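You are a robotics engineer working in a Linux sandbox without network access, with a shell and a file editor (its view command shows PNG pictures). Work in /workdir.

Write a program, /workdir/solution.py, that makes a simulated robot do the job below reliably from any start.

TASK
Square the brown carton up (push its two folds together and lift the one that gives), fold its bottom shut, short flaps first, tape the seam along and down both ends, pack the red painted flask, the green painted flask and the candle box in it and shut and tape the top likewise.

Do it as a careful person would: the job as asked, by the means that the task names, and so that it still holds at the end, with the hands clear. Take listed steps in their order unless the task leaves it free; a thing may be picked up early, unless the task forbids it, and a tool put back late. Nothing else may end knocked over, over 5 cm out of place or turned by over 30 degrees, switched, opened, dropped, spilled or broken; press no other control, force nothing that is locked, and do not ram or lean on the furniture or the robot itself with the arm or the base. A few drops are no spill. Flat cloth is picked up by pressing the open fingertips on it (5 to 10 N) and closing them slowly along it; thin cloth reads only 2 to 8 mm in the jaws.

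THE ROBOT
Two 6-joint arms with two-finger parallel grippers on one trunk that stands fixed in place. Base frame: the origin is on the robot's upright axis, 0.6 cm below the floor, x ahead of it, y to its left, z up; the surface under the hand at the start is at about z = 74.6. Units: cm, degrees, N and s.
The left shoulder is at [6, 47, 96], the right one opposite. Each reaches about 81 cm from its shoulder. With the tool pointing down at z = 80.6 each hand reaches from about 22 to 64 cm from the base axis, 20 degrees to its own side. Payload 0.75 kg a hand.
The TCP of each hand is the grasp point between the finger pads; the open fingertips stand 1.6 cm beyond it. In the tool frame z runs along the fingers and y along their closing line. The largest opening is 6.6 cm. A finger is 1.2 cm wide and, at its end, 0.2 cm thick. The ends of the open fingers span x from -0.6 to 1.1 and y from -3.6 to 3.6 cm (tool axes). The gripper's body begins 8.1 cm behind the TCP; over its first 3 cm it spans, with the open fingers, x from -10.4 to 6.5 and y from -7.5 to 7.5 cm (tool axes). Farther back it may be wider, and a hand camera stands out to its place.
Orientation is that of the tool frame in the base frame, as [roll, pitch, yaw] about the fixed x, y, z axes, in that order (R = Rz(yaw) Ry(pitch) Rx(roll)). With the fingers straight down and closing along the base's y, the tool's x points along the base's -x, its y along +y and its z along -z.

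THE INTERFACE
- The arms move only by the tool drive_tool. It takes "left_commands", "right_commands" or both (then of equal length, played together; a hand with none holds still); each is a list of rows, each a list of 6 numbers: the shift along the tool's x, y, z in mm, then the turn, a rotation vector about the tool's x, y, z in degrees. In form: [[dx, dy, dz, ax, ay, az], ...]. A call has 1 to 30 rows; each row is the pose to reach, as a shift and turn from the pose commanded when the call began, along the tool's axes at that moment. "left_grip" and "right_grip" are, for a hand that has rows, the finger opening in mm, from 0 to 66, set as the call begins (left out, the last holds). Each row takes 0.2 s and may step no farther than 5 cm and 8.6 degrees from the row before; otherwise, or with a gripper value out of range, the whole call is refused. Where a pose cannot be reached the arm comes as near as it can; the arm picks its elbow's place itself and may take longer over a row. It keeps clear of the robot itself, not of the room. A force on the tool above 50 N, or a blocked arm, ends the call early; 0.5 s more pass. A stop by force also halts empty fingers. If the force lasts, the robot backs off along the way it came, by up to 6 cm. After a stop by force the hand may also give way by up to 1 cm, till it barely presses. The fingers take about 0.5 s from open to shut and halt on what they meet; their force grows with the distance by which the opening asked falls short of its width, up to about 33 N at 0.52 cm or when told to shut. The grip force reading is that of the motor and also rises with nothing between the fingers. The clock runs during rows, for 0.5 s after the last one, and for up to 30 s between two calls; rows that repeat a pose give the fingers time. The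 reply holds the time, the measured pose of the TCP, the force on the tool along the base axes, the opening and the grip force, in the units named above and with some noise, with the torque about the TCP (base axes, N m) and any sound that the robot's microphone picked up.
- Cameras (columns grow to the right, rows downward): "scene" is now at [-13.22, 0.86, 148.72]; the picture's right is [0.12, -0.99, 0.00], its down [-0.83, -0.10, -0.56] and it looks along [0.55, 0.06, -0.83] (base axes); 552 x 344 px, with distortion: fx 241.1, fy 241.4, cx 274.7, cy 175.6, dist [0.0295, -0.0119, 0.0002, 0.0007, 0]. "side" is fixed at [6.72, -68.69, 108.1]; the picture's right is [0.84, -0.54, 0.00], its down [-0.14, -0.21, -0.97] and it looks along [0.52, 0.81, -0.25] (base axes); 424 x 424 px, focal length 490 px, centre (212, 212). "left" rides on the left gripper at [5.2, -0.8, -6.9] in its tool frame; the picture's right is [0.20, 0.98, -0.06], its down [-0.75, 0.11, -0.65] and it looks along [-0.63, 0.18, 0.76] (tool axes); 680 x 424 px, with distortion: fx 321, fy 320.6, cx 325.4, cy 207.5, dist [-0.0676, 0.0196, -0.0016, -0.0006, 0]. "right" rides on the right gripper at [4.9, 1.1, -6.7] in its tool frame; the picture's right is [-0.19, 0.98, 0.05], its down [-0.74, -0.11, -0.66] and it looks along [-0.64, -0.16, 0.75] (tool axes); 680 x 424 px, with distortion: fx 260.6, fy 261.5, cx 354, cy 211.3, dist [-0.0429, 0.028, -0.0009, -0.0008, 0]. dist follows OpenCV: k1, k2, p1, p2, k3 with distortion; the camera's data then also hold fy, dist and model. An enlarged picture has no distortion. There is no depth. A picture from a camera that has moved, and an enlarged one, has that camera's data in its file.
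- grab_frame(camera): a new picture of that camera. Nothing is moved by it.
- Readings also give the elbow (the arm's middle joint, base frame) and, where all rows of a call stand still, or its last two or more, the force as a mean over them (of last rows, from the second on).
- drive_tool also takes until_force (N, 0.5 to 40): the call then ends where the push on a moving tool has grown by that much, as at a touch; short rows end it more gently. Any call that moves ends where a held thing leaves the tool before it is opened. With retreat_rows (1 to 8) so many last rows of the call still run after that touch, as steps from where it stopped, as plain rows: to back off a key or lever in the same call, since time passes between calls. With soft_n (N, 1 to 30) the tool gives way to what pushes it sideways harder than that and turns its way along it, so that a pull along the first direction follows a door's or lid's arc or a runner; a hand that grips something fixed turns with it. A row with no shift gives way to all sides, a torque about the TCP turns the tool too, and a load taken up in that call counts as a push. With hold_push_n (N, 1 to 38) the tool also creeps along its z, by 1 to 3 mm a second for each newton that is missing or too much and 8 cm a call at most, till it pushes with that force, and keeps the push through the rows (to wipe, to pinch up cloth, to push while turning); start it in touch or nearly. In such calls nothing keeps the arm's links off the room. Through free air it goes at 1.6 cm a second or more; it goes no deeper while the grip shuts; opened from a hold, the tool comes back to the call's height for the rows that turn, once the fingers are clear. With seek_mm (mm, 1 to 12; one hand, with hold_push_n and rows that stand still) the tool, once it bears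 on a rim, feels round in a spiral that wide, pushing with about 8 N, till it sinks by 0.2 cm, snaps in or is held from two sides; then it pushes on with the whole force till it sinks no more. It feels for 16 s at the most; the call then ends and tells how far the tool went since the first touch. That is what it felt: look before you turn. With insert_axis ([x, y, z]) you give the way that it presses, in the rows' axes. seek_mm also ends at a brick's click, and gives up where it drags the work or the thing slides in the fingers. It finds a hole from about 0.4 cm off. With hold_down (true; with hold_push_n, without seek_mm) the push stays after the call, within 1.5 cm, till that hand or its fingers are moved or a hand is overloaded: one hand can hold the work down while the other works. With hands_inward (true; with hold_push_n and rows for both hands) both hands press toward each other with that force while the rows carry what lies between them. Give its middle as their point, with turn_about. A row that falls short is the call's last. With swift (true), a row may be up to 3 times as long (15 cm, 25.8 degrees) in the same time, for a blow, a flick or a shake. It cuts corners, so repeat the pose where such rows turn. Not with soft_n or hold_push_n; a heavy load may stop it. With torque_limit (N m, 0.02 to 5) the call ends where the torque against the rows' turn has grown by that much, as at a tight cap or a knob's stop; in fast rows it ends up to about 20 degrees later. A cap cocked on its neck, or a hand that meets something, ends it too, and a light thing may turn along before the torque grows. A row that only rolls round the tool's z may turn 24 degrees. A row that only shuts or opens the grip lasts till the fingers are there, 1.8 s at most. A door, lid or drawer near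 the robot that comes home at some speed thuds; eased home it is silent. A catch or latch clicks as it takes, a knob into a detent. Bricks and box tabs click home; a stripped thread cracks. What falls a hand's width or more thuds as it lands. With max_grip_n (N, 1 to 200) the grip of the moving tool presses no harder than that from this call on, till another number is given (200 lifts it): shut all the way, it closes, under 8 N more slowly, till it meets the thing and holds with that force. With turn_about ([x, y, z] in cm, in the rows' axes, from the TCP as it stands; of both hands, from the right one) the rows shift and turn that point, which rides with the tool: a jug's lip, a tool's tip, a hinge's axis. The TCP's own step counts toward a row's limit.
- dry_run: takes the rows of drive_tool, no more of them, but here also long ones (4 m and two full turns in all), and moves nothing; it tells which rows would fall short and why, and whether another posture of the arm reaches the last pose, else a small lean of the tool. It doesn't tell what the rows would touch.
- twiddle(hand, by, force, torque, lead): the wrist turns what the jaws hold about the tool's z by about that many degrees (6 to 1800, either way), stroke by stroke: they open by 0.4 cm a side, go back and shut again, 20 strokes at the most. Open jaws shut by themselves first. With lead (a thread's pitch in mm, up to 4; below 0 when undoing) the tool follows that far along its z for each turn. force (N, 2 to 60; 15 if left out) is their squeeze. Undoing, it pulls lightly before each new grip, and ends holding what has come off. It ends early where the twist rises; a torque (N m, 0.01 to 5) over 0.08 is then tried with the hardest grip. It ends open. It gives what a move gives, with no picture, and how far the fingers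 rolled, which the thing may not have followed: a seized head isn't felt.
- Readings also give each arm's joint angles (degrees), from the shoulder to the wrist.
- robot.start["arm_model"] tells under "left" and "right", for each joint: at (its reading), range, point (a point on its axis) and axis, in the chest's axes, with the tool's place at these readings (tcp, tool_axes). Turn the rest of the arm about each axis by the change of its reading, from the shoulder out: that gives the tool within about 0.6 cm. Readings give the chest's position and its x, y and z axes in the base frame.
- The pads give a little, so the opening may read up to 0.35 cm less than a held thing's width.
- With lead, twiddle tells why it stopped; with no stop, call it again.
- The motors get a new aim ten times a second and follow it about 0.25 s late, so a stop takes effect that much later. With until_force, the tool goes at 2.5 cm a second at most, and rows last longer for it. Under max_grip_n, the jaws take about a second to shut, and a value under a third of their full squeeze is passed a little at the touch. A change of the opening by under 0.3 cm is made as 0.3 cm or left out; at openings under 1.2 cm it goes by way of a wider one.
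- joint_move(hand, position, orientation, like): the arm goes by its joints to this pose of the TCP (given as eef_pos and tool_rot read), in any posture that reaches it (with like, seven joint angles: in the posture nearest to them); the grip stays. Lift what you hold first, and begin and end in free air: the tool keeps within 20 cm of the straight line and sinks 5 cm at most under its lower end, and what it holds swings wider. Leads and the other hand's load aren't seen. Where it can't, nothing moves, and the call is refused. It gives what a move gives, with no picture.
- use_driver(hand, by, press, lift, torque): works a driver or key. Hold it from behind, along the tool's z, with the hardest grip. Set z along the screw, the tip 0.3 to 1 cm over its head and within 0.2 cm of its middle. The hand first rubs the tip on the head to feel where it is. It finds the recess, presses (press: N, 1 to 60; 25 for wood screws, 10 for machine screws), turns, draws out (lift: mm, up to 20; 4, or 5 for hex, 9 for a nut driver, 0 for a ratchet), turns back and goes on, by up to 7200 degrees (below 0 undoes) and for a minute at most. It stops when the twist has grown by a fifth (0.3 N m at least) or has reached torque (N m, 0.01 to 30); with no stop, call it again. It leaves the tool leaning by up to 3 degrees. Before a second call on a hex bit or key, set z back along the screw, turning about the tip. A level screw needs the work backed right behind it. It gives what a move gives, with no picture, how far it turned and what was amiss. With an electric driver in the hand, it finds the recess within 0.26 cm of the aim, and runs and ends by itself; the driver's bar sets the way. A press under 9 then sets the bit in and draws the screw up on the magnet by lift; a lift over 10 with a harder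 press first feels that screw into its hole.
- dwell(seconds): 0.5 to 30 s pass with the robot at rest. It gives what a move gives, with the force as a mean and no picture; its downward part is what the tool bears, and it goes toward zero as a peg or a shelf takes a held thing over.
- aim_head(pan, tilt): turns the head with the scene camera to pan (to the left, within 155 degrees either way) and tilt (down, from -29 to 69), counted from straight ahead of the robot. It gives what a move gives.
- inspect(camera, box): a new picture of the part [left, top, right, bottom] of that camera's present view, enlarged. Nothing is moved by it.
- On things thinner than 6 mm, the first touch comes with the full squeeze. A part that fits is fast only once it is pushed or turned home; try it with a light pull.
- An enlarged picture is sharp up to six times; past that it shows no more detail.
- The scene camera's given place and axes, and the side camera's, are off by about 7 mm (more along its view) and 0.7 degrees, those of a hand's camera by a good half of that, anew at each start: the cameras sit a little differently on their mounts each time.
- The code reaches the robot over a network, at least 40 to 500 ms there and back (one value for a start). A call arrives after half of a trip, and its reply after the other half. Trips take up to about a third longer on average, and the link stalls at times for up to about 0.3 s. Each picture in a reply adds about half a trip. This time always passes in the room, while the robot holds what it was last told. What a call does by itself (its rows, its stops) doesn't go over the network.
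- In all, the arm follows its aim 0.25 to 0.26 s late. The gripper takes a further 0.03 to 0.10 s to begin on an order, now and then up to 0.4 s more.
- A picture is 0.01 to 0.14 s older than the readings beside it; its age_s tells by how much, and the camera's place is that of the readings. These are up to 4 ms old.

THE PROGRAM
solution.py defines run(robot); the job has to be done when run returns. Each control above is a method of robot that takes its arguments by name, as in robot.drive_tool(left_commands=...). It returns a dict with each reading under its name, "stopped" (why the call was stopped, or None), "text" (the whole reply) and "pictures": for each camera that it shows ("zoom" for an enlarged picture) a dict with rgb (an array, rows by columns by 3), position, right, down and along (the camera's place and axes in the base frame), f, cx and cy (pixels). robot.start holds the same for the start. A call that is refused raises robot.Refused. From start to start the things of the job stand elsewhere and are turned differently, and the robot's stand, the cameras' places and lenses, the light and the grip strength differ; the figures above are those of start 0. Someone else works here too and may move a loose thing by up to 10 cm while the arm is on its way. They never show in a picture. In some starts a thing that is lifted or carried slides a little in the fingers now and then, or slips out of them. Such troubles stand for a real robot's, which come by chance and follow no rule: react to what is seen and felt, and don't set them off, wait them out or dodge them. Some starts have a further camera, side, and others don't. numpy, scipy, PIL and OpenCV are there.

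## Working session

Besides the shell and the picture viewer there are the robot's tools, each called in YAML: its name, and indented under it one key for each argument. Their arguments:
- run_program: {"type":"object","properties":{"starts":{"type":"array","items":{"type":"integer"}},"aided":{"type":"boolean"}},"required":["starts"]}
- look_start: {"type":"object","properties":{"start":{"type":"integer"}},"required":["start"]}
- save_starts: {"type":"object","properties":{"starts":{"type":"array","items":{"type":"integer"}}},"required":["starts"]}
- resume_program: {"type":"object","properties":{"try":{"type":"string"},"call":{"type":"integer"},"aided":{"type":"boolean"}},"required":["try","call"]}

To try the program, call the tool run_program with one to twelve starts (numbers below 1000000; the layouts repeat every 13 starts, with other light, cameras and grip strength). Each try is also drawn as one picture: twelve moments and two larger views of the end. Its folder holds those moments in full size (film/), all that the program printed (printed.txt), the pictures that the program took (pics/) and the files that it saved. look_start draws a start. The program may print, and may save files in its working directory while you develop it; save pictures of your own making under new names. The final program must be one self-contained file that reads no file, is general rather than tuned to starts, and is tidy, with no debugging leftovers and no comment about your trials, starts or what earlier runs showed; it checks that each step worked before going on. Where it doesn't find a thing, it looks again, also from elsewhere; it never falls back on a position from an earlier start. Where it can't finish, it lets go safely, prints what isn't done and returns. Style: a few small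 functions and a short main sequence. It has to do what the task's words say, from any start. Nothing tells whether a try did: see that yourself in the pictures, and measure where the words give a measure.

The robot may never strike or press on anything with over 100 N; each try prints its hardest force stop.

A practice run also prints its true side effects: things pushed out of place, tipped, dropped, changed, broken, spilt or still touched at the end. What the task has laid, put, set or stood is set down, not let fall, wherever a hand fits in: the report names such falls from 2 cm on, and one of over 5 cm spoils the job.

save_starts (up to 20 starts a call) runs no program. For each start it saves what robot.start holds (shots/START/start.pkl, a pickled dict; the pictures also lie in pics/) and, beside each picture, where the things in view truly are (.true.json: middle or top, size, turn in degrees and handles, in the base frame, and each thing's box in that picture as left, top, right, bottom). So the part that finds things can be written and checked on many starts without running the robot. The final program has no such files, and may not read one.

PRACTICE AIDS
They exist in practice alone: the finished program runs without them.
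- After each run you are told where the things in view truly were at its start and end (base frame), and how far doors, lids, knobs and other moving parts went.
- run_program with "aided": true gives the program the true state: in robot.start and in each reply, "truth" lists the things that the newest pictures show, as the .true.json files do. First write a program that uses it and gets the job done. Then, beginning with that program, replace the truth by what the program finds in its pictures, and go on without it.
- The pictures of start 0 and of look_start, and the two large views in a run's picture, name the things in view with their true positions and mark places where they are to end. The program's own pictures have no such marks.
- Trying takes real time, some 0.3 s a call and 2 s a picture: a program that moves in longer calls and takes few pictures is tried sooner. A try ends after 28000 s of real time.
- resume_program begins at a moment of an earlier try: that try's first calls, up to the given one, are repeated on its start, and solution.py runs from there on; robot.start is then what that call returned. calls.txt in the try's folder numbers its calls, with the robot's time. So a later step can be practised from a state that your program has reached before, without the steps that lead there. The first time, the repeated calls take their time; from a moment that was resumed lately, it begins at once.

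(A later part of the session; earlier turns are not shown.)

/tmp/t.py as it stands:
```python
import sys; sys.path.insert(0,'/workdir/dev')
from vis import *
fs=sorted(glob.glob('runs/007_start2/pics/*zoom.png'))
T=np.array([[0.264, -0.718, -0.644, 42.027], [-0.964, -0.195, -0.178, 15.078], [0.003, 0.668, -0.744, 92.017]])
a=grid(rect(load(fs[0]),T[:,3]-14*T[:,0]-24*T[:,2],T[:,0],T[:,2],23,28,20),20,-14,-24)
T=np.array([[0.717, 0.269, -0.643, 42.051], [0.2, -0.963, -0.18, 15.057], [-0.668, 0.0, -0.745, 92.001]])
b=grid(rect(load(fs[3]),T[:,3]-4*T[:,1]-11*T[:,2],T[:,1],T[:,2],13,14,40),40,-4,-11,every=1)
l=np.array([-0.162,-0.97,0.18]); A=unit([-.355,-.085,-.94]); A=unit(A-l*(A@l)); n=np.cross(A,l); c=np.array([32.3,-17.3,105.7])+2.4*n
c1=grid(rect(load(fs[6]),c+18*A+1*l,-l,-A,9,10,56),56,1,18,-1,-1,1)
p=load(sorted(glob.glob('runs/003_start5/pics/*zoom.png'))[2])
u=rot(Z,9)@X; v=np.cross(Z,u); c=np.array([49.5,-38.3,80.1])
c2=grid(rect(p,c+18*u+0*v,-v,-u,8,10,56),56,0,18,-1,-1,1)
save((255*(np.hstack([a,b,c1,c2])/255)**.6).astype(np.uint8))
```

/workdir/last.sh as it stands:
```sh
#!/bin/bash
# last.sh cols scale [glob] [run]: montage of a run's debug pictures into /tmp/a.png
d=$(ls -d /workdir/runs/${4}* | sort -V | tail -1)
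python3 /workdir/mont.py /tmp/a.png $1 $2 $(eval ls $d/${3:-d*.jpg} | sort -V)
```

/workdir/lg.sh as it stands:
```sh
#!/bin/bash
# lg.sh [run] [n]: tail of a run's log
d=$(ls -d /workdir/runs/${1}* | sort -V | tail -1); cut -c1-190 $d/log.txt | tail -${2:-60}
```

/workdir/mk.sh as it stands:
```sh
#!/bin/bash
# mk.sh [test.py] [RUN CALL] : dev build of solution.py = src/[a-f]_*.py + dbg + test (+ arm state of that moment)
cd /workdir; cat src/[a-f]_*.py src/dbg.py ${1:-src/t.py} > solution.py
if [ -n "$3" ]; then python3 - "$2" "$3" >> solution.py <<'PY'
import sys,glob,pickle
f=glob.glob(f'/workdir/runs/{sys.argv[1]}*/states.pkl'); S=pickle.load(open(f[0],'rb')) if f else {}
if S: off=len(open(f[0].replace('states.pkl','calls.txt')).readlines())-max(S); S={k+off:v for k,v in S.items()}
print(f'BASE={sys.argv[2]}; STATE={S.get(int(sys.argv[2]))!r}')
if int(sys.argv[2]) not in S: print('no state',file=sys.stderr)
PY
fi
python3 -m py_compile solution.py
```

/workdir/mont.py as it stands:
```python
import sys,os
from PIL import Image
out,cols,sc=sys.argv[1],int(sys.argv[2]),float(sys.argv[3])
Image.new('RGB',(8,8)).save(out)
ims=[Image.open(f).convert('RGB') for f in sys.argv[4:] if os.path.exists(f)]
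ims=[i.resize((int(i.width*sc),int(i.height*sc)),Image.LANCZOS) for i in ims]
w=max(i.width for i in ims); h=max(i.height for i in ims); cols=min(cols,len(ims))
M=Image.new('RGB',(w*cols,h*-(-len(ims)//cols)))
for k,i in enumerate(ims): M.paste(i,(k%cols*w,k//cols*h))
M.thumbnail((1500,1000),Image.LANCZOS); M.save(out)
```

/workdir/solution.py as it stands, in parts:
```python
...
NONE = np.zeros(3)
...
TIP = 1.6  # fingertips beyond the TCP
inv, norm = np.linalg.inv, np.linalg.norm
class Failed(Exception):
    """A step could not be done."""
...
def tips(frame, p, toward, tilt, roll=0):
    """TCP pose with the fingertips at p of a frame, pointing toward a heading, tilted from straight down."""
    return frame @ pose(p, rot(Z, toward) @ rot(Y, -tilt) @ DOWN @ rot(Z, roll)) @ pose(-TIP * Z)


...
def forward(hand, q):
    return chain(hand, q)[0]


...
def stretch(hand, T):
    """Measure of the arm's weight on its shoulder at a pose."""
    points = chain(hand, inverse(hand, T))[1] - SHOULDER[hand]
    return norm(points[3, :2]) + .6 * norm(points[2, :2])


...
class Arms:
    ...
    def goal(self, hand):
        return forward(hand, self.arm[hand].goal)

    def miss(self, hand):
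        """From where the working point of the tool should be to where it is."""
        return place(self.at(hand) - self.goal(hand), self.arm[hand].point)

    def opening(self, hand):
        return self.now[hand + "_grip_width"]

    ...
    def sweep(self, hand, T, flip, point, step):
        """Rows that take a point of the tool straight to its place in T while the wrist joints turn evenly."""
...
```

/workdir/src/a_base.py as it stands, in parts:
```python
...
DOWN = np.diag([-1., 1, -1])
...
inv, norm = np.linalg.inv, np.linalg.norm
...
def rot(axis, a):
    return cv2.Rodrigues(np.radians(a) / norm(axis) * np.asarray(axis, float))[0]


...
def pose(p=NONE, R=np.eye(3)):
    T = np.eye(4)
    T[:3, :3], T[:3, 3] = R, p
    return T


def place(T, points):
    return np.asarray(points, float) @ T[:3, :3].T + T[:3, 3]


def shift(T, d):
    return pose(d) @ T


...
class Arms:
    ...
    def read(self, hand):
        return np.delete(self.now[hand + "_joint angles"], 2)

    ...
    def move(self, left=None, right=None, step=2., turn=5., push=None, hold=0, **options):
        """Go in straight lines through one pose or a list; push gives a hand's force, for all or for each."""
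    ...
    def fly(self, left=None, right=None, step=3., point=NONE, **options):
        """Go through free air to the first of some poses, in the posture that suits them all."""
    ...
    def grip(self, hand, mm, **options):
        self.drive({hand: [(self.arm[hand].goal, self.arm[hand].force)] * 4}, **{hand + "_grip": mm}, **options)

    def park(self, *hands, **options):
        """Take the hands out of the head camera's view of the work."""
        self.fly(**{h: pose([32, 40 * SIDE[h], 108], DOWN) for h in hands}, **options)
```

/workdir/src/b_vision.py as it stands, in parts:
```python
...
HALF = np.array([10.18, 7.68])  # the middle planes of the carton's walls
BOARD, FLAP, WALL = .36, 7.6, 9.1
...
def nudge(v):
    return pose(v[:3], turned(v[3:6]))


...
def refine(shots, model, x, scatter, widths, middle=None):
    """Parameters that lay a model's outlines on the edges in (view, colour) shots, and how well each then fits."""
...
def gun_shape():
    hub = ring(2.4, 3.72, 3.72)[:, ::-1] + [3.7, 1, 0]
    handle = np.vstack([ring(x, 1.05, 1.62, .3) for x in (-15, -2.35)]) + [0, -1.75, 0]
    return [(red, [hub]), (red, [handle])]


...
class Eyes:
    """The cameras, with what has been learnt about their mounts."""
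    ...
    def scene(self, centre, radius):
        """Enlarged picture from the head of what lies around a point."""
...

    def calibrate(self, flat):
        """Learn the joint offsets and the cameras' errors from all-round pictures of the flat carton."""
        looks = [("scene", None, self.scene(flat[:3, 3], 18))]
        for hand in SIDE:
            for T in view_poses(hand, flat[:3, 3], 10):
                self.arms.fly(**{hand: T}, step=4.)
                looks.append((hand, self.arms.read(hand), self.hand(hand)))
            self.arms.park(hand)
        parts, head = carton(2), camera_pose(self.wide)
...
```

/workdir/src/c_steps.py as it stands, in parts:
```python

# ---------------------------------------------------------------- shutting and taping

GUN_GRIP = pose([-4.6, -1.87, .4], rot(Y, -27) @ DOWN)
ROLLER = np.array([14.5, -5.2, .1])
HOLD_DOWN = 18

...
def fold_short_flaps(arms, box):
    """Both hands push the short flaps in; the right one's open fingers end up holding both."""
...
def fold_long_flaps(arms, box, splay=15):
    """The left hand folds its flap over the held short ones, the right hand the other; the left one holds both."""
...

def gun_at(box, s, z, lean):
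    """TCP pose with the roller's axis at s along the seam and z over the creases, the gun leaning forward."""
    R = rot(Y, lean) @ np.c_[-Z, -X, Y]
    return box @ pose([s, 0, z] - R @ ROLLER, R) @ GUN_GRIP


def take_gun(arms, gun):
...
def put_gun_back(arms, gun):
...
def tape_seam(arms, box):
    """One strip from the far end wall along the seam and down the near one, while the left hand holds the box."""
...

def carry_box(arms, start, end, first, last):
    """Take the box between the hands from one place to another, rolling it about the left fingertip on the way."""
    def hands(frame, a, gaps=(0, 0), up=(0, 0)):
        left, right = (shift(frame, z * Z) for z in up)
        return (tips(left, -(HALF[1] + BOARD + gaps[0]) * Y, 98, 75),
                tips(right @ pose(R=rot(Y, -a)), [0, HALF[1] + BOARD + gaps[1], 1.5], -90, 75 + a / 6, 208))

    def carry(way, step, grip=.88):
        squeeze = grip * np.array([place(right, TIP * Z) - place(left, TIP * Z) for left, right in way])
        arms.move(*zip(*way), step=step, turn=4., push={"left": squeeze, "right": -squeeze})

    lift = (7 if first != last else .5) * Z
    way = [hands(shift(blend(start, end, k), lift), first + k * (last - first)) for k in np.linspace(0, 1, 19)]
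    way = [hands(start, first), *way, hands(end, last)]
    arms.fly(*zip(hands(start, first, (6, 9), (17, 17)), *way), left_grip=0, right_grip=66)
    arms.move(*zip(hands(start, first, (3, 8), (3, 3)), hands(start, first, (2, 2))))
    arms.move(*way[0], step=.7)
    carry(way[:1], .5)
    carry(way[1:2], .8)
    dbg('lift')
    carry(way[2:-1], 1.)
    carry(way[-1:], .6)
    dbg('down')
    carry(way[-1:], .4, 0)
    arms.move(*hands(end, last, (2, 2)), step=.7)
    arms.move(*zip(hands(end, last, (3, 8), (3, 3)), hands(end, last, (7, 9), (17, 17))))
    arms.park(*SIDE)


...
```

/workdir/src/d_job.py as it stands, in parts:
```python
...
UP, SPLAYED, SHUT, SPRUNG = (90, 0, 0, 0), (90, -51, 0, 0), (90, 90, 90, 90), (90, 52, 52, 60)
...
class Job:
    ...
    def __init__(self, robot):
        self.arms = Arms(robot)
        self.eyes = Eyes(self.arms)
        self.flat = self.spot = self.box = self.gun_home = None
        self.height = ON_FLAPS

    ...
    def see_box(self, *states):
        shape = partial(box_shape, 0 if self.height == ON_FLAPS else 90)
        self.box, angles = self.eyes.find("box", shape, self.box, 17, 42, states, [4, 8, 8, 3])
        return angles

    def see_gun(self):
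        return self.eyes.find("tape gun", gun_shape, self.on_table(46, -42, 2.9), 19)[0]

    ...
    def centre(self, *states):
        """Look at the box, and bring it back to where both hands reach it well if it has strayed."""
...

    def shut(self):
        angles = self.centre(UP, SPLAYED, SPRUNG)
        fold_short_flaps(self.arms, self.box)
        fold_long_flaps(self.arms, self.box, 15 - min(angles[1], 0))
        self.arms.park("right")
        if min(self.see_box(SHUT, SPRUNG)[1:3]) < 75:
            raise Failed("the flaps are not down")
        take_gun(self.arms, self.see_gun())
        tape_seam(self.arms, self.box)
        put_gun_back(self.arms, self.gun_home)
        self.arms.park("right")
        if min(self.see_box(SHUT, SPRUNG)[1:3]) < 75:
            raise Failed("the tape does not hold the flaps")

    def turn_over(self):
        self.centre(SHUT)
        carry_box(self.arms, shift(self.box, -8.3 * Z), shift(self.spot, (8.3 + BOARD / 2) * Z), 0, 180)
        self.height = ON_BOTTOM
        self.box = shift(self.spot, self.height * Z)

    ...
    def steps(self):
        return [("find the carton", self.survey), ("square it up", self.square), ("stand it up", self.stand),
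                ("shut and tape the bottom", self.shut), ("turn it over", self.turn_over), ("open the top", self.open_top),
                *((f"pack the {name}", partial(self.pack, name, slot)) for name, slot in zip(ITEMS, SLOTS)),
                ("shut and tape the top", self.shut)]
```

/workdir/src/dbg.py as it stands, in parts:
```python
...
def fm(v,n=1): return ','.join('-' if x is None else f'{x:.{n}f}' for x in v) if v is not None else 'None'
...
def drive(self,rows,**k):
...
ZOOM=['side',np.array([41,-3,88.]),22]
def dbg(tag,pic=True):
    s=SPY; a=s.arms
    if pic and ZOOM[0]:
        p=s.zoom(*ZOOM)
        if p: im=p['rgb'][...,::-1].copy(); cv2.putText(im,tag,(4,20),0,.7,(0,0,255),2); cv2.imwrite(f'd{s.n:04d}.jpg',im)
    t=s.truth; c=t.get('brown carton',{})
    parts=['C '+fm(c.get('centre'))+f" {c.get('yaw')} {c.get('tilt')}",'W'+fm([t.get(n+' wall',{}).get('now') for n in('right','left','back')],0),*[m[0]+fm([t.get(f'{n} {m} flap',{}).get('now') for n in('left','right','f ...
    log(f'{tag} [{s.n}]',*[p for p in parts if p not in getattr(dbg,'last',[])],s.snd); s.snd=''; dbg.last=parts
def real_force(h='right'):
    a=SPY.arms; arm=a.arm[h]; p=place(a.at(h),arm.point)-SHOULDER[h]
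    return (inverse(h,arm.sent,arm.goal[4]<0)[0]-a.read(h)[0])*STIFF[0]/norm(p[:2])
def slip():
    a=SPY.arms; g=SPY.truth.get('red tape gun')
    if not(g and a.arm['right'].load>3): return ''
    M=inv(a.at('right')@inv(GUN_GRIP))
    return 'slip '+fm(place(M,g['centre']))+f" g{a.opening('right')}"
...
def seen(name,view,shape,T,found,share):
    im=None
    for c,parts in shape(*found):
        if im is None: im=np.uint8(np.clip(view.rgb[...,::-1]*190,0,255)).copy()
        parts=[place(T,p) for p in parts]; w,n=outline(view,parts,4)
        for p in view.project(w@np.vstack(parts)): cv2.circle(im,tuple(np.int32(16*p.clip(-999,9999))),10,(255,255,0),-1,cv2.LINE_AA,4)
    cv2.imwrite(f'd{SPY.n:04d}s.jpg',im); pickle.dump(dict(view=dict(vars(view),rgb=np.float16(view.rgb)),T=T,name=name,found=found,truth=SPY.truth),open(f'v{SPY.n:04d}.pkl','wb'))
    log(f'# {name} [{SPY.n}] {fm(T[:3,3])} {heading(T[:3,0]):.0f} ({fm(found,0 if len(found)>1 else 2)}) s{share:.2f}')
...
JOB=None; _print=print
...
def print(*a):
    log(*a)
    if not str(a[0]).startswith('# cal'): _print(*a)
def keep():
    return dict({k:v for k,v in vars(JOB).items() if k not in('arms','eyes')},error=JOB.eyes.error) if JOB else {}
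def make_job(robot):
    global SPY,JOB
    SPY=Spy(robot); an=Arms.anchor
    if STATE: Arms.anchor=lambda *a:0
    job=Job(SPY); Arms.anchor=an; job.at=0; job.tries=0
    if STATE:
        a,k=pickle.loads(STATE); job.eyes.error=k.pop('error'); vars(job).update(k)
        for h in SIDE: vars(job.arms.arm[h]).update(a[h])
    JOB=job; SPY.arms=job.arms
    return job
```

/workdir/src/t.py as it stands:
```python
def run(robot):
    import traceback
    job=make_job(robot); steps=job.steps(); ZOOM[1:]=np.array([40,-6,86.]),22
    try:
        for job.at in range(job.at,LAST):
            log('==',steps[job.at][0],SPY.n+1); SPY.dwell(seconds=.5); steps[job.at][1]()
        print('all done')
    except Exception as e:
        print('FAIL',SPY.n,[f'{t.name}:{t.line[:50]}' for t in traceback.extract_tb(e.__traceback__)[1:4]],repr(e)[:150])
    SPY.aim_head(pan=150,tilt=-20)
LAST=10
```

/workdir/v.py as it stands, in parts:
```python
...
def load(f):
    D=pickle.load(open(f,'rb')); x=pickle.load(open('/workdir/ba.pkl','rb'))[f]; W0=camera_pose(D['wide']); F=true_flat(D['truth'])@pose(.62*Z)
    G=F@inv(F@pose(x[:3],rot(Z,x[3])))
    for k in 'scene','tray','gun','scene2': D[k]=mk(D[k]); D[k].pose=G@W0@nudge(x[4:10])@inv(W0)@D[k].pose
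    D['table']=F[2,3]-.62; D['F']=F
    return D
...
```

View /tmp/a.png

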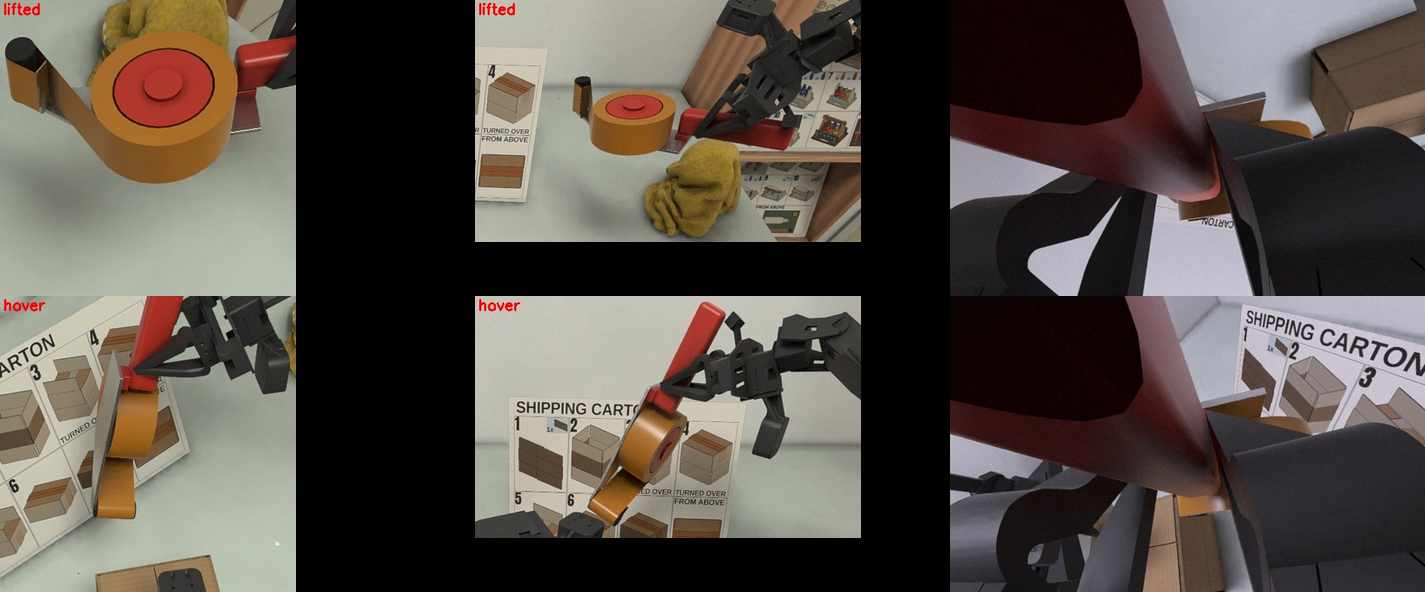

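```bash
cd /workdir; cat v.py | head -40; python3 - <<'E'
import pickle,glob
exec(open('src/a_base.py').read())
for f in sorted(glob.glob('shots/*/start.pkl'),key=lambda f:int(f.split('/')[1])):
    r=pickle.load(open(f,'rb')); o=[]
    for h in('right','left'):
        T=pose(r[h+'_eef_pos'],Rotation.from_euler('xyz',r[h+'_tool_rot'],degrees=True).as_matrix()); p=r['pictures'][h]
        o+=[np.round(place(inv(T),p['position']),1),np.round(T[:3,:3].T@p['along'],2)][:2 if h=='right' else 1]
    print(f.split('/')[1],*o,'side' in r['pictures'])
E
```

```text
import sys,glob,pickle,time,json
exec(''.join(open(f).read() for f in sorted(glob.glob('/workdir/src/[a-f]_*.py'))))
np.set_printoptions(precision=2,suppress=True,linewidth=200)
def fm(v,n=1): return ','.join(f'{x:.{n}f}' for x in v)
def mk(d):
    v=View.__new__(View); vars(v).update(d); return v
def draw(view,parts=None,col=(0,255,0),im=None,k=1):
    if im is None: im=cv2.resize(np.uint8(np.clip(view.rgb[...,::-1]*190,0,255)),None,fx=k,fy=k)
    if parts is not None:
        w,n=outline(view,parts,4)
        for p in view.project(w@np.vstack(parts)): cv2.circle(im,tuple(np.int32(16*((p.clip(-999,9999)+.5)*k-.5))),12,col,-1,cv2.LINE_AA,4)
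    return im
def grey(a): return cv2.cvtColor(np.uint8(np.clip(np.nan_to_num(a,nan=.3)*200,0,255)),cv2.COLOR_GRAY2BGR)
def sheet(ims,cols,k=1.,f='/tmp/a.png'):
    H=max(i.shape[0] for i in ims);W=max(i.shape[1] for i in ims); S=np.zeros((H*-(-len(ims)//cols),W*cols,3),np.uint8)
    for n,i in enumerate(ims): S[n//cols*H:n//cols*H+i.shape[0],n%cols*W:n%cols*W+i.shape[1]]=i
    cv2.imwrite(f,cv2.resize(S,None,fx=k,fy=k,interpolation=cv2.INTER_AREA))
CAL=sorted(glob.glob('/workdir/runs/06[89]*/cal.pkl'))
def true_flat(t):
    n=[k for k in('brown carton','left wall','back wall') if k in t][0]
    a=[v for k,v in t.items() if k in('brown carton','inside top')][0]['yaw']
    f=[np.array(t[k]['centre']) for k in('left bottom flap','back bottom flap','left top flap','back top flap')]; a=heading(f[1]+f[3]-f[0]-f[2])
    return pose(t['brown carton']['centre']+rot(Z,a)@[7.5,0,-.18],rot(Z,a))
def load(f):
    D=pickle.load(open(f,'rb')); x=pickle.load(open('/workdir/ba.pkl','rb'))[f]; W0=camera_pose(D['wide']); F=true_flat(D['truth'])@pose(.62*Z)
    G=F@inv(F@pose(x[:3],rot(Z,x[3])))
    for k in 'scene','tray','gun','scene2': D[k]=mk(D[k]); D[k].pose=G@W0@nudge(x[4:10])@inv(W0)@D[k].pose
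    D['table']=F[2,3]-.62; D['F']=F
    return D
def tp(t): return pose(t['centre'],rot(Z,t['yaw']))
def shot_truth(n):
    t={}
    for f in glob.glob(f'/workdir/shots/{n}/pics/*.true.json'):
        d=json.load(open(f)); d=d if isinstance(d,list) else [v for v in d.values() if isinstance(v,list)][0]
        for v in d: t[v['name'].replace('brown carton ','')]=v
    for f in glob.glob('/workdir/runs/*/cal.pkl'):
        if int(f.split('start')[1].split('/')[0])==n: t={**pickle.load(open(f,'rb'))['truth'],**t}
    return t
0 [ 4.8  1.1 -6.7] [-0.64 -0.16  0.75] [ 5.1 -0.7 -6.9] True
1 [ 5.2  1.3 -6.8] [-0.6  -0.19  0.78] [ 5.6 -1.  -6.9] True
2 [ 4.5  1.8 -6.7] [-0.63 -0.18  0.76] [ 4.6 -1.2 -6.8] True
3 [ 5.2  0.9 -7. ] [-0.49 -0.19  0.85] [ 4.9 -1.8 -7.1] True
4 [ 4.7  1.3 -7.1] [-0.5  -0.19  0.85] [ 4.9 -1.7 -6.9] True
5 [ 5.5  1.2 -7.2] [-0.55 -0.21  0.81] [ 5.4 -1.  -6.9] True
6 [ 5.1  1.  -6.7] [-0.62 -0.21  0.76] [ 5.2 -1.3 -6.9] True
7 [ 4.7  1.2 -7.1] [-0.64 -0.15  0.75] [ 4.5 -1.1 -6.8] True
8 [ 4.4  1.8 -6.8] [-0.49 -0.2   0.85] [ 5.3 -0.7 -7.2] True
9 [ 5.4  1.2 -6.9] [-0.6  -0.18  0.78] [ 5.2 -1.3 -7.1] True
10 [ 5.1  1.1 -6.9] [-0.56 -0.14  0.81] [ 5.3 -0.9 -6.7] True
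11 [ 5.   1.3 -6.9] [-0.53 -0.09  0.84] [ 5.2 -1.1 -6.9] True
12 [ 5.1  1.4 -7.1] [-0.52 -0.12  0.84] [ 5.4 -1.8 -7.2] True
```

```bash
cd /workdir; cat > src/t9.py <<'E'
def run(robot):
    job=make_job(robot); a=job.arms
    for x,z,lean,n in((-4.6,-.4,27,200),(-4,-.4,27,200),(-3.6,-.6,33,200),(-4,-.4,27,15),(-4,-.4,27,8)):
        GUN_GRIP[:]=pose([x,-1.87,z],rot(Y,-lean)@DOWN); gun=job.see_gun(); G=gun@GUN_GRIP
        a.fly(right=[shift(G,12*Z),G],right_grip=50); a.move(right=shift(G,3*Z)); a.move(right=shift(G,.3*Z),step=.7); a.grip('right',0,max_grip_n=n)
        arm=a.arm['right']; arm.load,arm.middle=5,np.array([-4,1.9,2])
        def look(t):
            ZOOM[:]='scene',G[:3,3]+6*Z,17; dbg(t); g=SPY.truth['red tape gun']; return f"{t} {slip()} tilt {g['tilt']} low {g['foot_top_z'][0]} F {a.now['right_grip_force']}"
        o=look('down'); a.move(right=shift(G,13*Z),step=.8); print(x,z,lean,n,o,look('up'))
        a.move(right=G,step=.6); arm.load=0; a.move(right=G); a.grip('right',50); a.move(right=shift(G,12*Z)); a.park('right')
    SPY.aim_head(pan=150,tilt=-20)
E
./mk.sh src/t9.py 079 214
```

```text
(no output)
```

resume_program:
  try: "079_start8"
  call: 214
  aided: true

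```text
start 8: the program ran to its end; ended at 620 s after 74 calls; force stops 0; side effects: carton back bottom is still touched; carton front bottom is still touched; picture: runs/081_start8/film.png
truly, at the start (base frame, cm): brown carton middle [47.0, -7.4, 74.0], turned -95.0 degrees; red painted flask middle [42.3, 24.7, 76.0], turned 86.0 degrees; brown carton inside top [43.0, -7.0, 81.7], turned -95.0 degrees; green painted flask middle [50.5, 26.2, 76.0], turned -99.0 degrees; candle box middle [59.6, 25.7, 75.9], turned 111.0 degrees; brown carton left bottom flap middle [39.2, -4.2, 74.7], turned to 0.0 degrees (shut 90.0, open 0.0); brown carton front bottom flap middle [38.6, -6.7, 74.0], turned to 0.0 degrees (shut 90.0, open 0.0); brown carton back bottom flap middle [37.4, -21.6, 74.9], turned to 0.0 degrees (shut 90.0, open 0.0); brown carton left wall middle [47.2, -4.9, 74.7], turned to 2.0 degrees (shut 90.0, open 0.0); order tray middle [51.3, 25.8, 74.7], turned -90.0 degrees; brown carton back wall middle [45.7, -22.3, 74.9], turned to 178.0 degrees (shut 90.0, open 0.0); brown carton left top flap middle [55.2, -5.6, 74.7], turned to 0.0 degrees (shut 90.0, open 0.0); brown carton front top flap middle [55.3, -8.1, 74.0], turned to 0.0 degrees (shut 90.0, open 0.0); brown carton back top flap middle [54.1, -23.0, 74.9], turned to 0.0 degrees (shut 90.0, open 0.0); red tape gun middle [49.1, -42.2, 76.8], turned 50.0 degrees
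truly, at the end (base frame, cm): brown carton middle [45.1, 3.2, 86.0], turned 149.0 degrees; red painted flask middle [42.3, 24.7, 76.0], turned 86.0 degrees; brown carton inside top [41.2, -3.4, 90.0], turned 149.0 degrees; green painted flask middle [50.5, 26.2, 76.0], turned -99.0 degrees; candle box middle [59.6, 25.7, 75.9], turned 111.0 degrees; brown carton right bottom flap middle [35.8, -0.2, 90.2], turned to 90.0 degrees (shut 90.0, open 0.0); brown carton right wall middle [32.5, 1.7, 86.0], turned to 90.2 degrees (shut 90.0, open 0.0); brown carton front bottom flap middle [43.2, -0.1, 90.5], turned to 90.3 degrees (shut 90.0, open 0.0); brown carton back bottom flap middle [39.3, -6.8, 90.5], turned to 90.3 degrees (shut 90.0, open 0.0); brown carton back wall middle [37.4, -10.1, 86.0], turned to 89.8 degrees (shut 90.0, open 0.0); brown carton left bottom flap middle [46.7, -6.7, 90.2], turned to 90.0 degrees (shut 90.0, open 0.0); brown carton right top flap middle [32.5, 1.7, 78.0], turned to 0.0 degrees (shut 90.0, open 0.0); brown carton front top flap middle [45.1, 3.2, 77.6], turned to 0.3 degrees (shut 90.0, open 0.0); brown carton left wall middle [50.0, -8.6, 86.0], turned to 90.2 degrees (shut 90.0, open 0.0); brown carton back top flap middle [37.4, -10.1, 77.6], turned to -0.1 degrees (shut 90.0, open 0.0); brown carton left top flap middle [50.0, -8.6, 78.0], turned to -0.0 degrees (shut 90.0, open 0.0)
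truly, parts that move: brown carton left bottom flap turns from 90 (shut) to 0 (open) degrees: 0 at the start, 0 to 90 on the way, 90 at the end; brown carton front bottom flap turns from 90 (shut) to 0 (open) degrees: 0 at the start, 0 to 90.3 on the way, 90.3 at the end; brown carton back bottom flap turns from 90 (shut) to 0 (open) degrees: 0 at the start, 0 to 90.3 on the way, 90.3 at the end; brown carton left wall turns from 90 (shut) to 0 (open) degrees: 2 at the start, 2 to 90.2 on the way, 90.2 at the end; brown carton back wall turns from 90 (shut) to 0 (open) degrees: 178 at the start, 89.8 to 178 on the way, 89.8 at the end; brown carton left top flap turns from 90 (shut) to 0 (open) degrees: 0 at the start, 0 to 0 on the way, -0 at the end; brown carton front top flap turns from 90 (shut) to 0 (open) degrees: 0 at the start, -0.1 to 0.3 on the way, 0.3 at the end; brown carton back top flap turns from 90 (shut) to 0 (open) degrees: 0 at the start, -0.2 to 0.3 on the way, -0.1 at the end
-4.6 -0.4 27 200 down slip 0.5,-0.5,-0.1 g2.17 tilt 0 low 73.9 F 29.8 up slip 0.7,-0.6,-1.0 g2.17 tilt 10 low 83.5 F 29.7
-4 -0.4 27 200 down slip 0.6,-0.5,-0.0 g2.17 tilt 0 low 73.9 F 30.0 up slip 0.8,-0.7,-0.8 g2.17 tilt 9 low 83.9 F 30.5
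-3.6 -0.6 33 200 down slip 0.4,-0.5,-0.3 g2.19 tilt 0 low 73.9 F 30.2 up slip 0.5,-0.6,-0.6 g2.17 tilt 2 low 86.0 F 29.5
-4 -0.4 27 15 down slip 0.7,-0.6,0.0 g2.19 tilt 0 low 73.9 F 15.5 up slip 1.0,-0.6,-0.8 g2.19 tilt 9 low 84.0 F 15.5
-4 -0.4 27 8 down slip 0.6,-0.5,-0.1 g2.21 tilt 0 low 73.9 F 6.2 up slip 0.7,-0.4,-1.2 g2.23 tilt 12 low 82.6 F 7.3
```

```bash
cd /workdir; python3 - <<'E'
s=open('src/c_steps.py').read()
a=s.index('def gun_at'); b=s.index('def carry_box')
s=s[:a]+s[b:]
s=s.replace('''GUN_GRIP = pose([-4.6, -1.87, .4], rot(Y, -27) @ DOWN)
ROLLER = np.array([14.5, -5.2, .1])
''','').replace('shutting and taping','folding, carrying and packing')
open('src/c_steps.py','w').write(s)
open('src/c_tape.py','w').write('''

# ---------------------------------------------------------------- taping

GUN_GRIP = pose([-3.9, -1.87, -.5], rot(Y, -30) @ DOWN)  # leaning, so that the handle bears against the hand
ROLLER = np.array([14.2, -5.1, .1])


class TapeGun:
    """The tape gun in the right hand."""

    def __init__(self, arms, eyes):
        self.arms, self.eyes, self.arm = arms, eyes, arms.arm["right"]
        self.grip = None  # the TCP's pose in the gun's frame while it is held

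    def held_at(self, grip):
        self.grip = grip
        self.arm.load, self.arm.middle, self.arm.point = 5, place(inv(grip), NONE), place(inv(grip), ROLLER)

    def let_go(self):
        self.grip, self.arm.load, self.arm.point = None, 0., TIP * Z

    def take(self, gun):
        arms, G = self.arms, gun @ GUN_GRIP
        arms.fly(right=[shift(G, 12 * Z), G], right_grip=50)
        arms.move(right=shift(G, 4 * Z))
        arms.move(right=shift(G, .3 * Z), step=.7)
        arms.grip("right", 0)
        if not 1.7 < arms.opening("right") < 2.7:
            raise Failed("the fingers missed the tape gun's handle")
        self.held_at(GUN_GRIP)
        arms.move(right=shift(G, 4 * Z), step=.8)
        arms.move(right=shift(G, 30 * Z))

    def put_back(self, gun):
        arms, G = self.arms, gun @ self.grip
        arms.fly(right=[shift(G, 34 * Z), G], step=2.)
        arms.move(right=shift(G, 4 * Z))
        arms.move(right=G, step=.6)
        self.let_go()
        arms.move(right=G)
        arms.grip("right", 50)
        arms.move(right=shift(G, 12 * Z))

    def sight(self):
        """See how the gun sits in the fingers."""
        hand = self.arms.at("right")
        self.held_at(inv(self.eyes.held("tape gun", gun_shape(), hand, inv(self.grip))))

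    def at(self, box, s, z, lean):
        """TCP pose with the roller's axis at s along the seam and z over the creases, the gun leaning forward."""
        R = rot(Y, lean) @ np.c_[-Z, -X, Y]
        return box @ pose([s, 0, z] - R @ ROLLER, R) @ self.grip

    def roll(self, box, normal, first, last, pieces=1):
        """Roll along a face, listening for the tape; gives the box frame as the roller found it."""
        arms, on_top, R = self.arms, normal[2] > 0, box[:3, :3]
        left, marks = None if on_top else arms.goal("left"), np.linspace(first, last, pieces + 1)
        for a, b in zip(marks, marks[1:]):
            for aside, harder in (0, 1), (0, 1.25), (1.3, 1.15), (-1.3, 1.15):
                frame, heard = shift(box, aside * R[:, 1]), len(arms.heard)
                force = R @ (harder * np.array([1.2, 0, -7]) if on_top else -harder * 4.6 * normal)
                push = {"right": force, "left": -.6 * force - HOLD_DOWN * Z}
                if not self.arm.force.any():
                    arms.move(right=self.at(frame, *a), step=.6)
                arms.move(left, [self.at(frame, *a), self.at(frame, *b)], push=push, step=.5)
                dbg(f'roll {fm(b,0)} {aside} miss {fm(R.T@arms.miss("right"))} F {real_force():.1f}', False)
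                if norm(arms.miss("right")) > 3:
                    raise Failed("the tape gun caught on the box")
                if any("rip" in sound for sound in arms.heard[heard:]):
                    break
                arms.move(left, [self.at(frame, *b)] + [self.at(shift(frame, R @ normal), *p) for p in (b, a)],
                          push={"left": -HOLD_DOWN * Z}, step=.8)
                self.sight()
            else:
                raise Failed("the tape did not stick")
            box = frame
        felt = shift(box, R @ normal * (arms.miss("right") @ R @ normal))
        arms.move(left, self.at(felt, *last), push={"left": -HOLD_DOWN * Z}, step=.6)
        return felt

    def tape(self, box):
        """One strip from the far end wall along the seam and down the near one, while the left hand holds the box."""
        def hover(*points):
            arms.move(right=[self.at(felt, *p) for p in points], step=.8)

        def lift_left():
            arms.move(left=[shift(arms.goal("left"), box[:3, :3] @ d) for d in (NONE, 2 * Z, [2, -2, 6])], step=1.2)
            arms.park("left")

        arms, felt = self.arms, box
        end, top, foot, along, ahead = HALF[0] + BOARD / 2 + 1.2, BOARD / 2 + 1.2, -3.9, -15, 60
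        back = next((a for a in range(-42, -20, 2) if stretch("right", self.at(box, -end, foot, a)) < 65), -20)
        arms.fly(right=[self.at(box, *p) for p in [(-end - 3, 5, along), (-end, foot, back), (9, top, along)]], step=2.)
        self.sight()
        hover((-end - 2, foot, back))
        felt = self.roll(felt, -X, (-end, foot, back), (-end, .4, back))
        hover((-end - .5, .4, back), (-end - .5, top + 1.5, along), (-8.3, top + 1.5, along))
        felt = self.roll(felt, Z, (-8.3, top, along), (.3, top, along), 3)
        lift_left()
        felt = self.roll(felt, Z, (.3, top, along), (8.5, top, along), 3)
        hover((9, top + 1.5, along))
        arms.drive({"right": arms.sweep("right", self.at(felt, end + 1.2, top + 1, ahead), True, self.arm.point, 1.)})
        hover((end + 1.2, -.8, ahead))
        dbg('corner')
        hold = tips(box, [3, -3.5, BOARD / 2], 165, 14)
        arms.fly(left=[shift(hold, 6 * Z), hold])
        arms.move(left=[hold] * 2, push={"left": [NONE, -HOLD_DOWN * Z]}, step=.8)
        felt = self.roll(felt, X, (end, -.8, ahead), (end, foot - .5, ahead))
        hover((end + 2, foot, ahead))
        lift_left()
        hover((end + 6, top + 6, 45))
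        dbg('cut')
''')
s=open('src/b_vision.py').read()
s=s.replace('''    def calibrate(self, flat):''','''    def held(self, name, shape, hand, guess):
        """Pose in the tool frame of a pinched thing, which may have slid or swivelled between the pads."""
        view = self.scene((hand @ guess)[:3, 3], 20)

        def model(x):
            return [[place(hand @ nudge(x) @ guess, part) for part in parts] for _, parts in shape]

        x, share = refine([(view, colour(view)) for colour, _ in shape], model, np.zeros(6),
                          np.array([.8, .1, .8, .5, 8, .5]), (40, 24, 14, 8, 4, 3))
        seen(name + fm(x), view, lambda: shape, hand @ nudge(x) @ guess, (), share.min())
        if share.min() < .3:
            raise Failed(f"the {name} is not to be seen in the hand")
        return nudge(x) @ guess

    def calibrate(self, flat):''')
open('src/b_vision.py','w').write(s)
s=open('src/d_job.py').read()
s=s.replace('''        take_gun(self.arms, self.see_gun())
        tape_seam(self.arms, self.box)
        put_gun_back(self.arms, self.gun_home)
''','''        self.gun.take(self.see_gun())
        self.gun.tape(self.box)
        self.gun.put_back(self.gun_home)
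''').replace("        self.eyes = Eyes(self.arms)\n","        self.eyes = Eyes(self.arms)\n        self.gun = TapeGun(self.arms, self.eyes)\n")
a=s.index('    def shut'); b=s.index('    def turn_over')
s=s[:a]+'''    def fold(self):
        angles = self.centre(UP, SPLAYED, SPRUNG)
        fold_short_flaps(self.arms, self.box)
        fold_long_flaps(self.arms, self.box, 15 - min(angles[1], 0))
        self.arms.park("right")

    def tape(self):
        if min(self.see_box(SHUT, SPRUNG)[1:3]) < 75:
            raise Failed("the flaps are not down")
        self.gun.take(self.see_gun())
        self.gun.tape(self.box)
        self.gun.put_back(self.gun_home)
        self.arms.park("right")
        if min(self.see_box(SHUT, SPRUNG)[1:3]) < 75:
            raise Failed("the tape does not hold the flaps")

'''+s[b:]
s=s.replace('("shut and tape the bottom", self.shut)','("fold", self.fold), ("tape", self.tape)').replace('("shut and tape the top", self.shut)','("fold", self.fold), ("tape", self.tape)')
open('src/d_job.py','w').write(s)
s=open('src/dbg.py').read()
s=s.replace("M=inv(a.at('right')@inv(GUN_GRIP))","M=inv(a.at('right')@inv(JOB.gun.grip))")
s=s.replace("if k not in('arms','eyes')},error=JOB.eyes.error)","if k not in('arms','eyes','gun')},error=JOB.eyes.error,grip=JOB.gun.grip)").replace("job.eyes.error=k.pop('error');","job.eyes.error=k.pop('error'); job.gun.grip=k.pop('grip',None);")
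s=s.replace("""'W'+fm([t.get(n+' wall',{}).get('now') for n in('right','left','back')],0)""","""'W'+fm([t.get('right wall',{}).get('now')],0)""")
open('src/dbg.py','w').write(s)
E
sed -i 's/^LAST=.*/LAST=12/' src/t.py
./mk.sh src/t.py 079 214; sed -i 's/for job.at in range(job.at,LAST)/for job.at in range(job.at+1,LAST)/' solution.py
```

```text
(no output)
```

resume_program:
  try: "079_start8"
  call: 214
  aided: true

```text
start 8: the program ran to its end; ended at 2263 s after 362 calls; force stops 1, the hardest at 50 N; side effects: carton back top is still touched; picture: runs/082_start8/film.png
truly, at the start (base frame, cm): brown carton middle [47.0, -7.4, 74.0], turned -95.0 degrees; red painted flask middle [42.3, 24.7, 76.0], turned 86.0 degrees; brown carton inside top [43.0, -7.0, 81.7], turned -95.0 degrees; green painted flask middle [50.5, 26.2, 76.0], turned -99.0 degrees; candle box middle [59.6, 25.7, 75.9], turned 111.0 degrees; brown carton left bottom flap middle [39.2, -4.2, 74.7], turned to 0.0 degrees (shut 90.0, open 0.0); brown carton front bottom flap middle [38.6, -6.7, 74.0], turned to 0.0 degrees (shut 90.0, open 0.0); brown carton back bottom flap middle [37.4, -21.6, 74.9], turned to 0.0 degrees (shut 90.0, open 0.0); brown carton left wall middle [47.2, -4.9, 74.7], turned to 2.0 degrees (shut 90.0, open 0.0); order tray middle [51.3, 25.8, 74.7], turned -90.0 degrees; brown carton back wall middle [45.7, -22.3, 74.9], turned to 178.0 degrees (shut 90.0, open 0.0); brown carton left top flap middle [55.2, -5.6, 74.7], turned to 0.0 degrees (shut 90.0, open 0.0); brown carton front top flap middle [55.3, -8.1, 74.0], turned to 0.0 degrees (shut 90.0, open 0.0); brown carton back top flap middle [54.1, -23.0, 74.9],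 turned to 0.0 degrees (shut 90.0, open 0.0); red tape gun middle [49.1, -42.2, 76.8], turned 50.0 degrees
truly, at the end (base frame, cm): brown carton middle [46.1, -7.0, 78.6], turned -53.0 degrees; red painted flask middle [42.3, 24.7, 76.0], turned 86.0 degrees; brown carton inside top [39.7, -11.8, 75.2], turned -53.0 degrees; green painted flask middle [52.9, -6.7, 75.5], turned -100.0 degrees; candle box middle [59.6, 25.7, 75.9], turned 111.0 degrees; brown carton back top flap middle [32.4, -17.2, 87.5], turned to -37.8 degrees (shut 90.0, open 0.0); brown carton left top flap middle [34.3, -3.1, 87.1], turned to -0.2 degrees (shut 90.0, open 0.0); brown carton front top flap middle [47.4, -6.0, 86.7], turned to -16.0 degrees (shut 90.0, open 0.0); brown carton back wall middle [33.8, -16.2, 79.7], turned to 89.8 degrees (shut 90.0, open 0.0); brown carton left wall middle [33.8, -3.4, 79.2], turned to 90.2 degrees (shut 90.0, open 0.0); brown carton right top flap middle [46.6, -19.3, 87.1], turned to 0.0 degrees (shut 90.0, open 0.0); brown carton left bottom flap middle [35.8, -6.7, 75.0], turned to 89.8 degrees (shut 90.0, open 0.0); brown carton front bottom flap middle [42.7, -9.5, 74.3], turned to 90.1 degrees (shut 90.0, open 0.0); brown carton back bottom flap middle [36.6, -14.1, 74.9], turned to 90.1 degrees (shut 90.0, open 0.0); brown carton right wall middle [46.1, -19.7, 79.2], turned to 90.2 degrees (shut 90.0, open 0.0); brown carton right bottom flap middle [43.5, -16.8, 75.0], turned to 89.8 degrees (shut 90.0, open 0.0)
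truly, parts that move: brown carton left bottom flap turns from 90 (shut) to 0 (open) degrees: 0 at the start, 0 to 90 on the way, 89.8 at the end; brown carton front bottom flap turns from 90 (shut) to 0 (open) degrees: 0 at the start, 0 to 90.3 on the way, 90.1 at the end; brown carton back bottom flap turns from 90 (shut) to 0 (open) degrees: 0 at the start, 0 to 90.3 on the way, 90.1 at the end; brown carton left wall turns from 90 (shut) to 0 (open) degrees: 2 at the start, 2 to 90.2 on the way, 90.2 at the end; brown carton back wall turns from 90 (shut) to 0 (open) degrees: 178 at the start, 89.8 to 178 on the way, 89.8 at the end; brown carton left top flap turns from 90 (shut) to 0 (open) degrees: 0 at the start, -0.2 to 0 on the way, -0.2 at the end; brown carton front top flap turns from 90 (shut) to 0 (open) degrees: 0 at the start, -16 to 1.1 on the way, -16 at the end; brown carton back top flap turns from 90 (shut) to 0 (open) degrees: 0 at the start, -99.6 to 0.3 on the way, -37.8 at the end
  TXT 340 left hand out of reach, approached as far as the arm can: row 1 (row 1: the arm can't take that pose from this posture; short by 0.0 cm and 5.0 degrees)
  jm left 346 -7.6,-3.8,11.2,4.5,-9.0,-8.9
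# LIMIT left 36,98,13,78,99,-87 jump 12 pack self.centre(SPLAYED)
# LIMIT right 79,-66,177,72,-37,-12 jump 7 pack self.centre(SPLAYED)
  jm left 569 0.2,-0.3,8.1,-0.0,0.1,-0.7
  TXT 570 right hand out of reach, approached as far as the arm can: row 7 (row 7: the arm would meet the robot's body; short by 1.4 cm and 0.0 degrees)
  STOPPED 575 stopped in row 16 (left hand): the force on the tool passed its limit at 50 N (the readings are from after the stop); the commande
FAIL 575 ['pack:self.centre(SPLAYED)', 'centre:carry_box(self.arms, *(shift(T, (8.4 - self.height', 'carry_box:carry(way[2:-1], 1.)'] Failed('the arm was stopped: stopped in row 16 (left hand): the force on the tool passed its limit at 50 N (the readings are from after the stop); the
```

```bash
cd /workdir; ./lg.sh "" 120
```

```text
== tape 218
# box [220] 40.9,-3.3,90.8 150 (91,90,90,90) s0.93
# tape gun [222] 48.5,-42.1,77.0 49 () s0.89
# tape gun0.9,-0.0,2.1,0.1,2.6,-0.1 [231] 62.3,-12.7,108.4 135 () s0.74
roll -12,0,-24 0 miss 1.5,-0.3,0.9 F 3.3 [234] C 45.1,3.1,86.0 149.0 90 W90 b90,90,90,90 t0,0,0,0 l-0.4,-0.2,-0.1 r-1.1,1.0,0.9 slip 0.1,0.8,-0.4 g2.19  rip
roll -5,1,-15 0 miss 0.1,0.0,-0.1 F 1.2 [238] r-0.1,0.1,-0.1 slip 0.2,0.7,-0.4 g2.17  snap, rip, rip
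roll -3,1,-15 0 miss 0.0,0.0,-0.1 F 1.1 [239] r-0.0,-0.0,-0.1  rip
roll 0,1,-15 0 miss 0.1,0.1,-0.1 F 0.8 [240] r-0.1,-0.0,-0.1 slip 0.2,0.6,-0.4 g2.17  rip
roll 3,1,-15 0 miss 0.0,0.1,-0.1 F 0.9 [245] l-0.2,0.0,0.0 slip 0.0,0.7,-0.4 g2.17  rip
roll 6,1,-15 0 miss 0.3,0.2,-0.1 F 1.1 [246] r-0.3,-0.0,-0.1  rip
roll 8,1,-15 0 miss 0.5,0.2,-0.2 F 0.3 [247] C 44.4,3.5,86.6 149.0 90 r-0.5,0.1,-0.2 slip -0.1,0.7,-0.4 g2.17  rip
corner [254] C 45.5,2.9,86.0 149.0 90 l-0.3,0.0,0.1 r0.1,0.0,0.2 slip 0.8,0.4,-0.6 g2.17 
roll 12,-4,60 0 miss -1.9,0.1,0.7 F -1.9 [258] C 45.6,2.8,86.0 149.0 90 l0.0,-0.2,0.0 r1.6,-1.0,0.7 slip 0.8,0.2,-0.5 g2.17 
# tape gun-0.3,0.0,1.2,-0.1,-1.5,0.1 [260] 21.4,9.0,100.9 -32 () s0.85
roll 12,-4,60 0 miss -2.7,0.2,1.0 F -1.3 [262] C 45.6,2.9,86.0 149.0 90 t0,0,1,-1 l-0.0,-0.1,0.0 r2.2,-1.5,1.0 slip -0.1,0.3,0.2 g2.17 
# tape gun-0.0,0.0,0.0,-0.1,0.1,0.1 [264] 20.4,9.0,101.4 -30 () s0.82
roll 12,-4,60 1.3 miss -2.7,0.2,1.2 F -0.7 [266] C 45.6,3.0,86.0 149.0 90 l0.0,-0.0,0.0 r2.2,-1.5,1.2 slip -0.1,0.1,0.2 g2.17 
# tape gun-0.5,0.0,0.4,-0.0,-3.3,0.2 [268] 20.2,7.3,101.0 -34 () s0.81
roll 12,-4,60 -1.3 miss -2.7,0.2,1.0 F -1.6 [270] l-0.0,0.0,-0.0 r2.2,-1.5,1.0 slip -0.1,0.2,0.2 g2.17  rip
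cut [276] C 45.5,3.0,86.0 149.0 90 t0,0,0,0 l-0.2,-0.2,0.3 r-0.0,0.1,0.1 slip -0.0,0.6,0.2 g2.17  snap
# box [286] 41.2,-3.5,90.8 150 (91,90,90,90) s0.83
== turn it over 287
# box [289] 41.2,-3.5,90.8 150 (91,90,90,90) s0.84
lift [296] C 45.7,3.5,92.3 147.0 84 l-0.4,0.1,-1.3 r-0.4,0.7,0.8  
down [300] C 45.5,3.4,78.6 -36.0 88 l0.1,0.1,-0.3 r-1.1,1.3,0.5 
== open the top 305
# box [307] 41.7,-2.8,83.4 149 (91,-1,3,2) s0.98
splayed [315] C 45.8,3.4,78.6 -31.0 90 t0,0,-1,-100 l-0.0,-0.3,-0.2 r-0.2,-0.1,-0.5 
== pack the green flask 320
# box [322] 41.8,-3.0,83.4 149 (91,-52,1,2) s0.91
# green flask [324] 50.4,26.3,76.3 -98 (0.09) s0.70
nudged [328] C 46.0,3.4,78.6 -31.0 90 t0,0,0,-52 l-0.1,-0.0,-0.4 r-0.2,0.0,0.1 
gripped 5.88 [331] l-0.3,-0.1,-0.3 
lifted 5.88 [333] l-0.3,0.2,-0.8 
half in [337] C 42.0,-10.3,78.6 -36.0 90 t0,0,1,-52 l-0.3,0.6,-1.4 
down [339] C 41.5,-12.5,78.6 -38.0 89 t0,0,0,-51 l-0.7,-2.1,3.3 
  TXT 340 left hand out of reach, approached as far as the arm can: row 1 (row 1: the arm can't take that pose from this posture; short by 0.0 cm and 5.0 degrees)
out [343] C 38.6,-11.5,78.6 -53.0 90 t0,0,-1,-51 l-0.5,1.3,-0.3 
  items red 13.8,-24.0,-7.4 27 0; gre -8.1,2.9,-7.9 -15 0; can -0.5,-33.8,-7.5 52 0;
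  jm left 346 -7.6,-3.8,11.2,4.5,-9.0,-8.9
== pack the red flask 347
# box [349] 32.0,-15.8,83.4 126 (91,-50,0,1) s0.75
# LIMIT left 36,98,13,78,99,-87 jump 12 pack self.centre(SPLAYED)
# LIMIT right 79,-66,177,72,-37,-12 jump 7 pack self.centre(SPLAYED)
  jm left 569 0.2,-0.3,8.1,-0.0,0.1,-0.7
  TXT 570 right hand out of reach, approached as far as the arm can: row 7 (row 7: the arm would meet the robot's body; short by 1.4 cm and 0.0 degrees)
lift [574] C 38.7,-11.4,78.6 -53.0 90 l-6.2,-1.9,9.6 r-4.3,-3.5,8.5 
  STOPPED 575 stopped in row 16 (left hand): the force on the tool passed its limit at 50 N (the readings are from after the stop); the commande
FAIL 575 ['pack:self.centre(SPLAYED)', 'centre:carry_box(self.arms, *(shift(T, (8.4 - self.height', 'carry_box:carry(way[2:-1], 1.)'] Failed('the arm was stopped: stopped in row 16 (left han
```

```bash
cd /workdir; ./last.sh 4 .8 'd0{231s,276,286s,328,333,337,339,343}.jpg' 082
```

```text
(no output)
```

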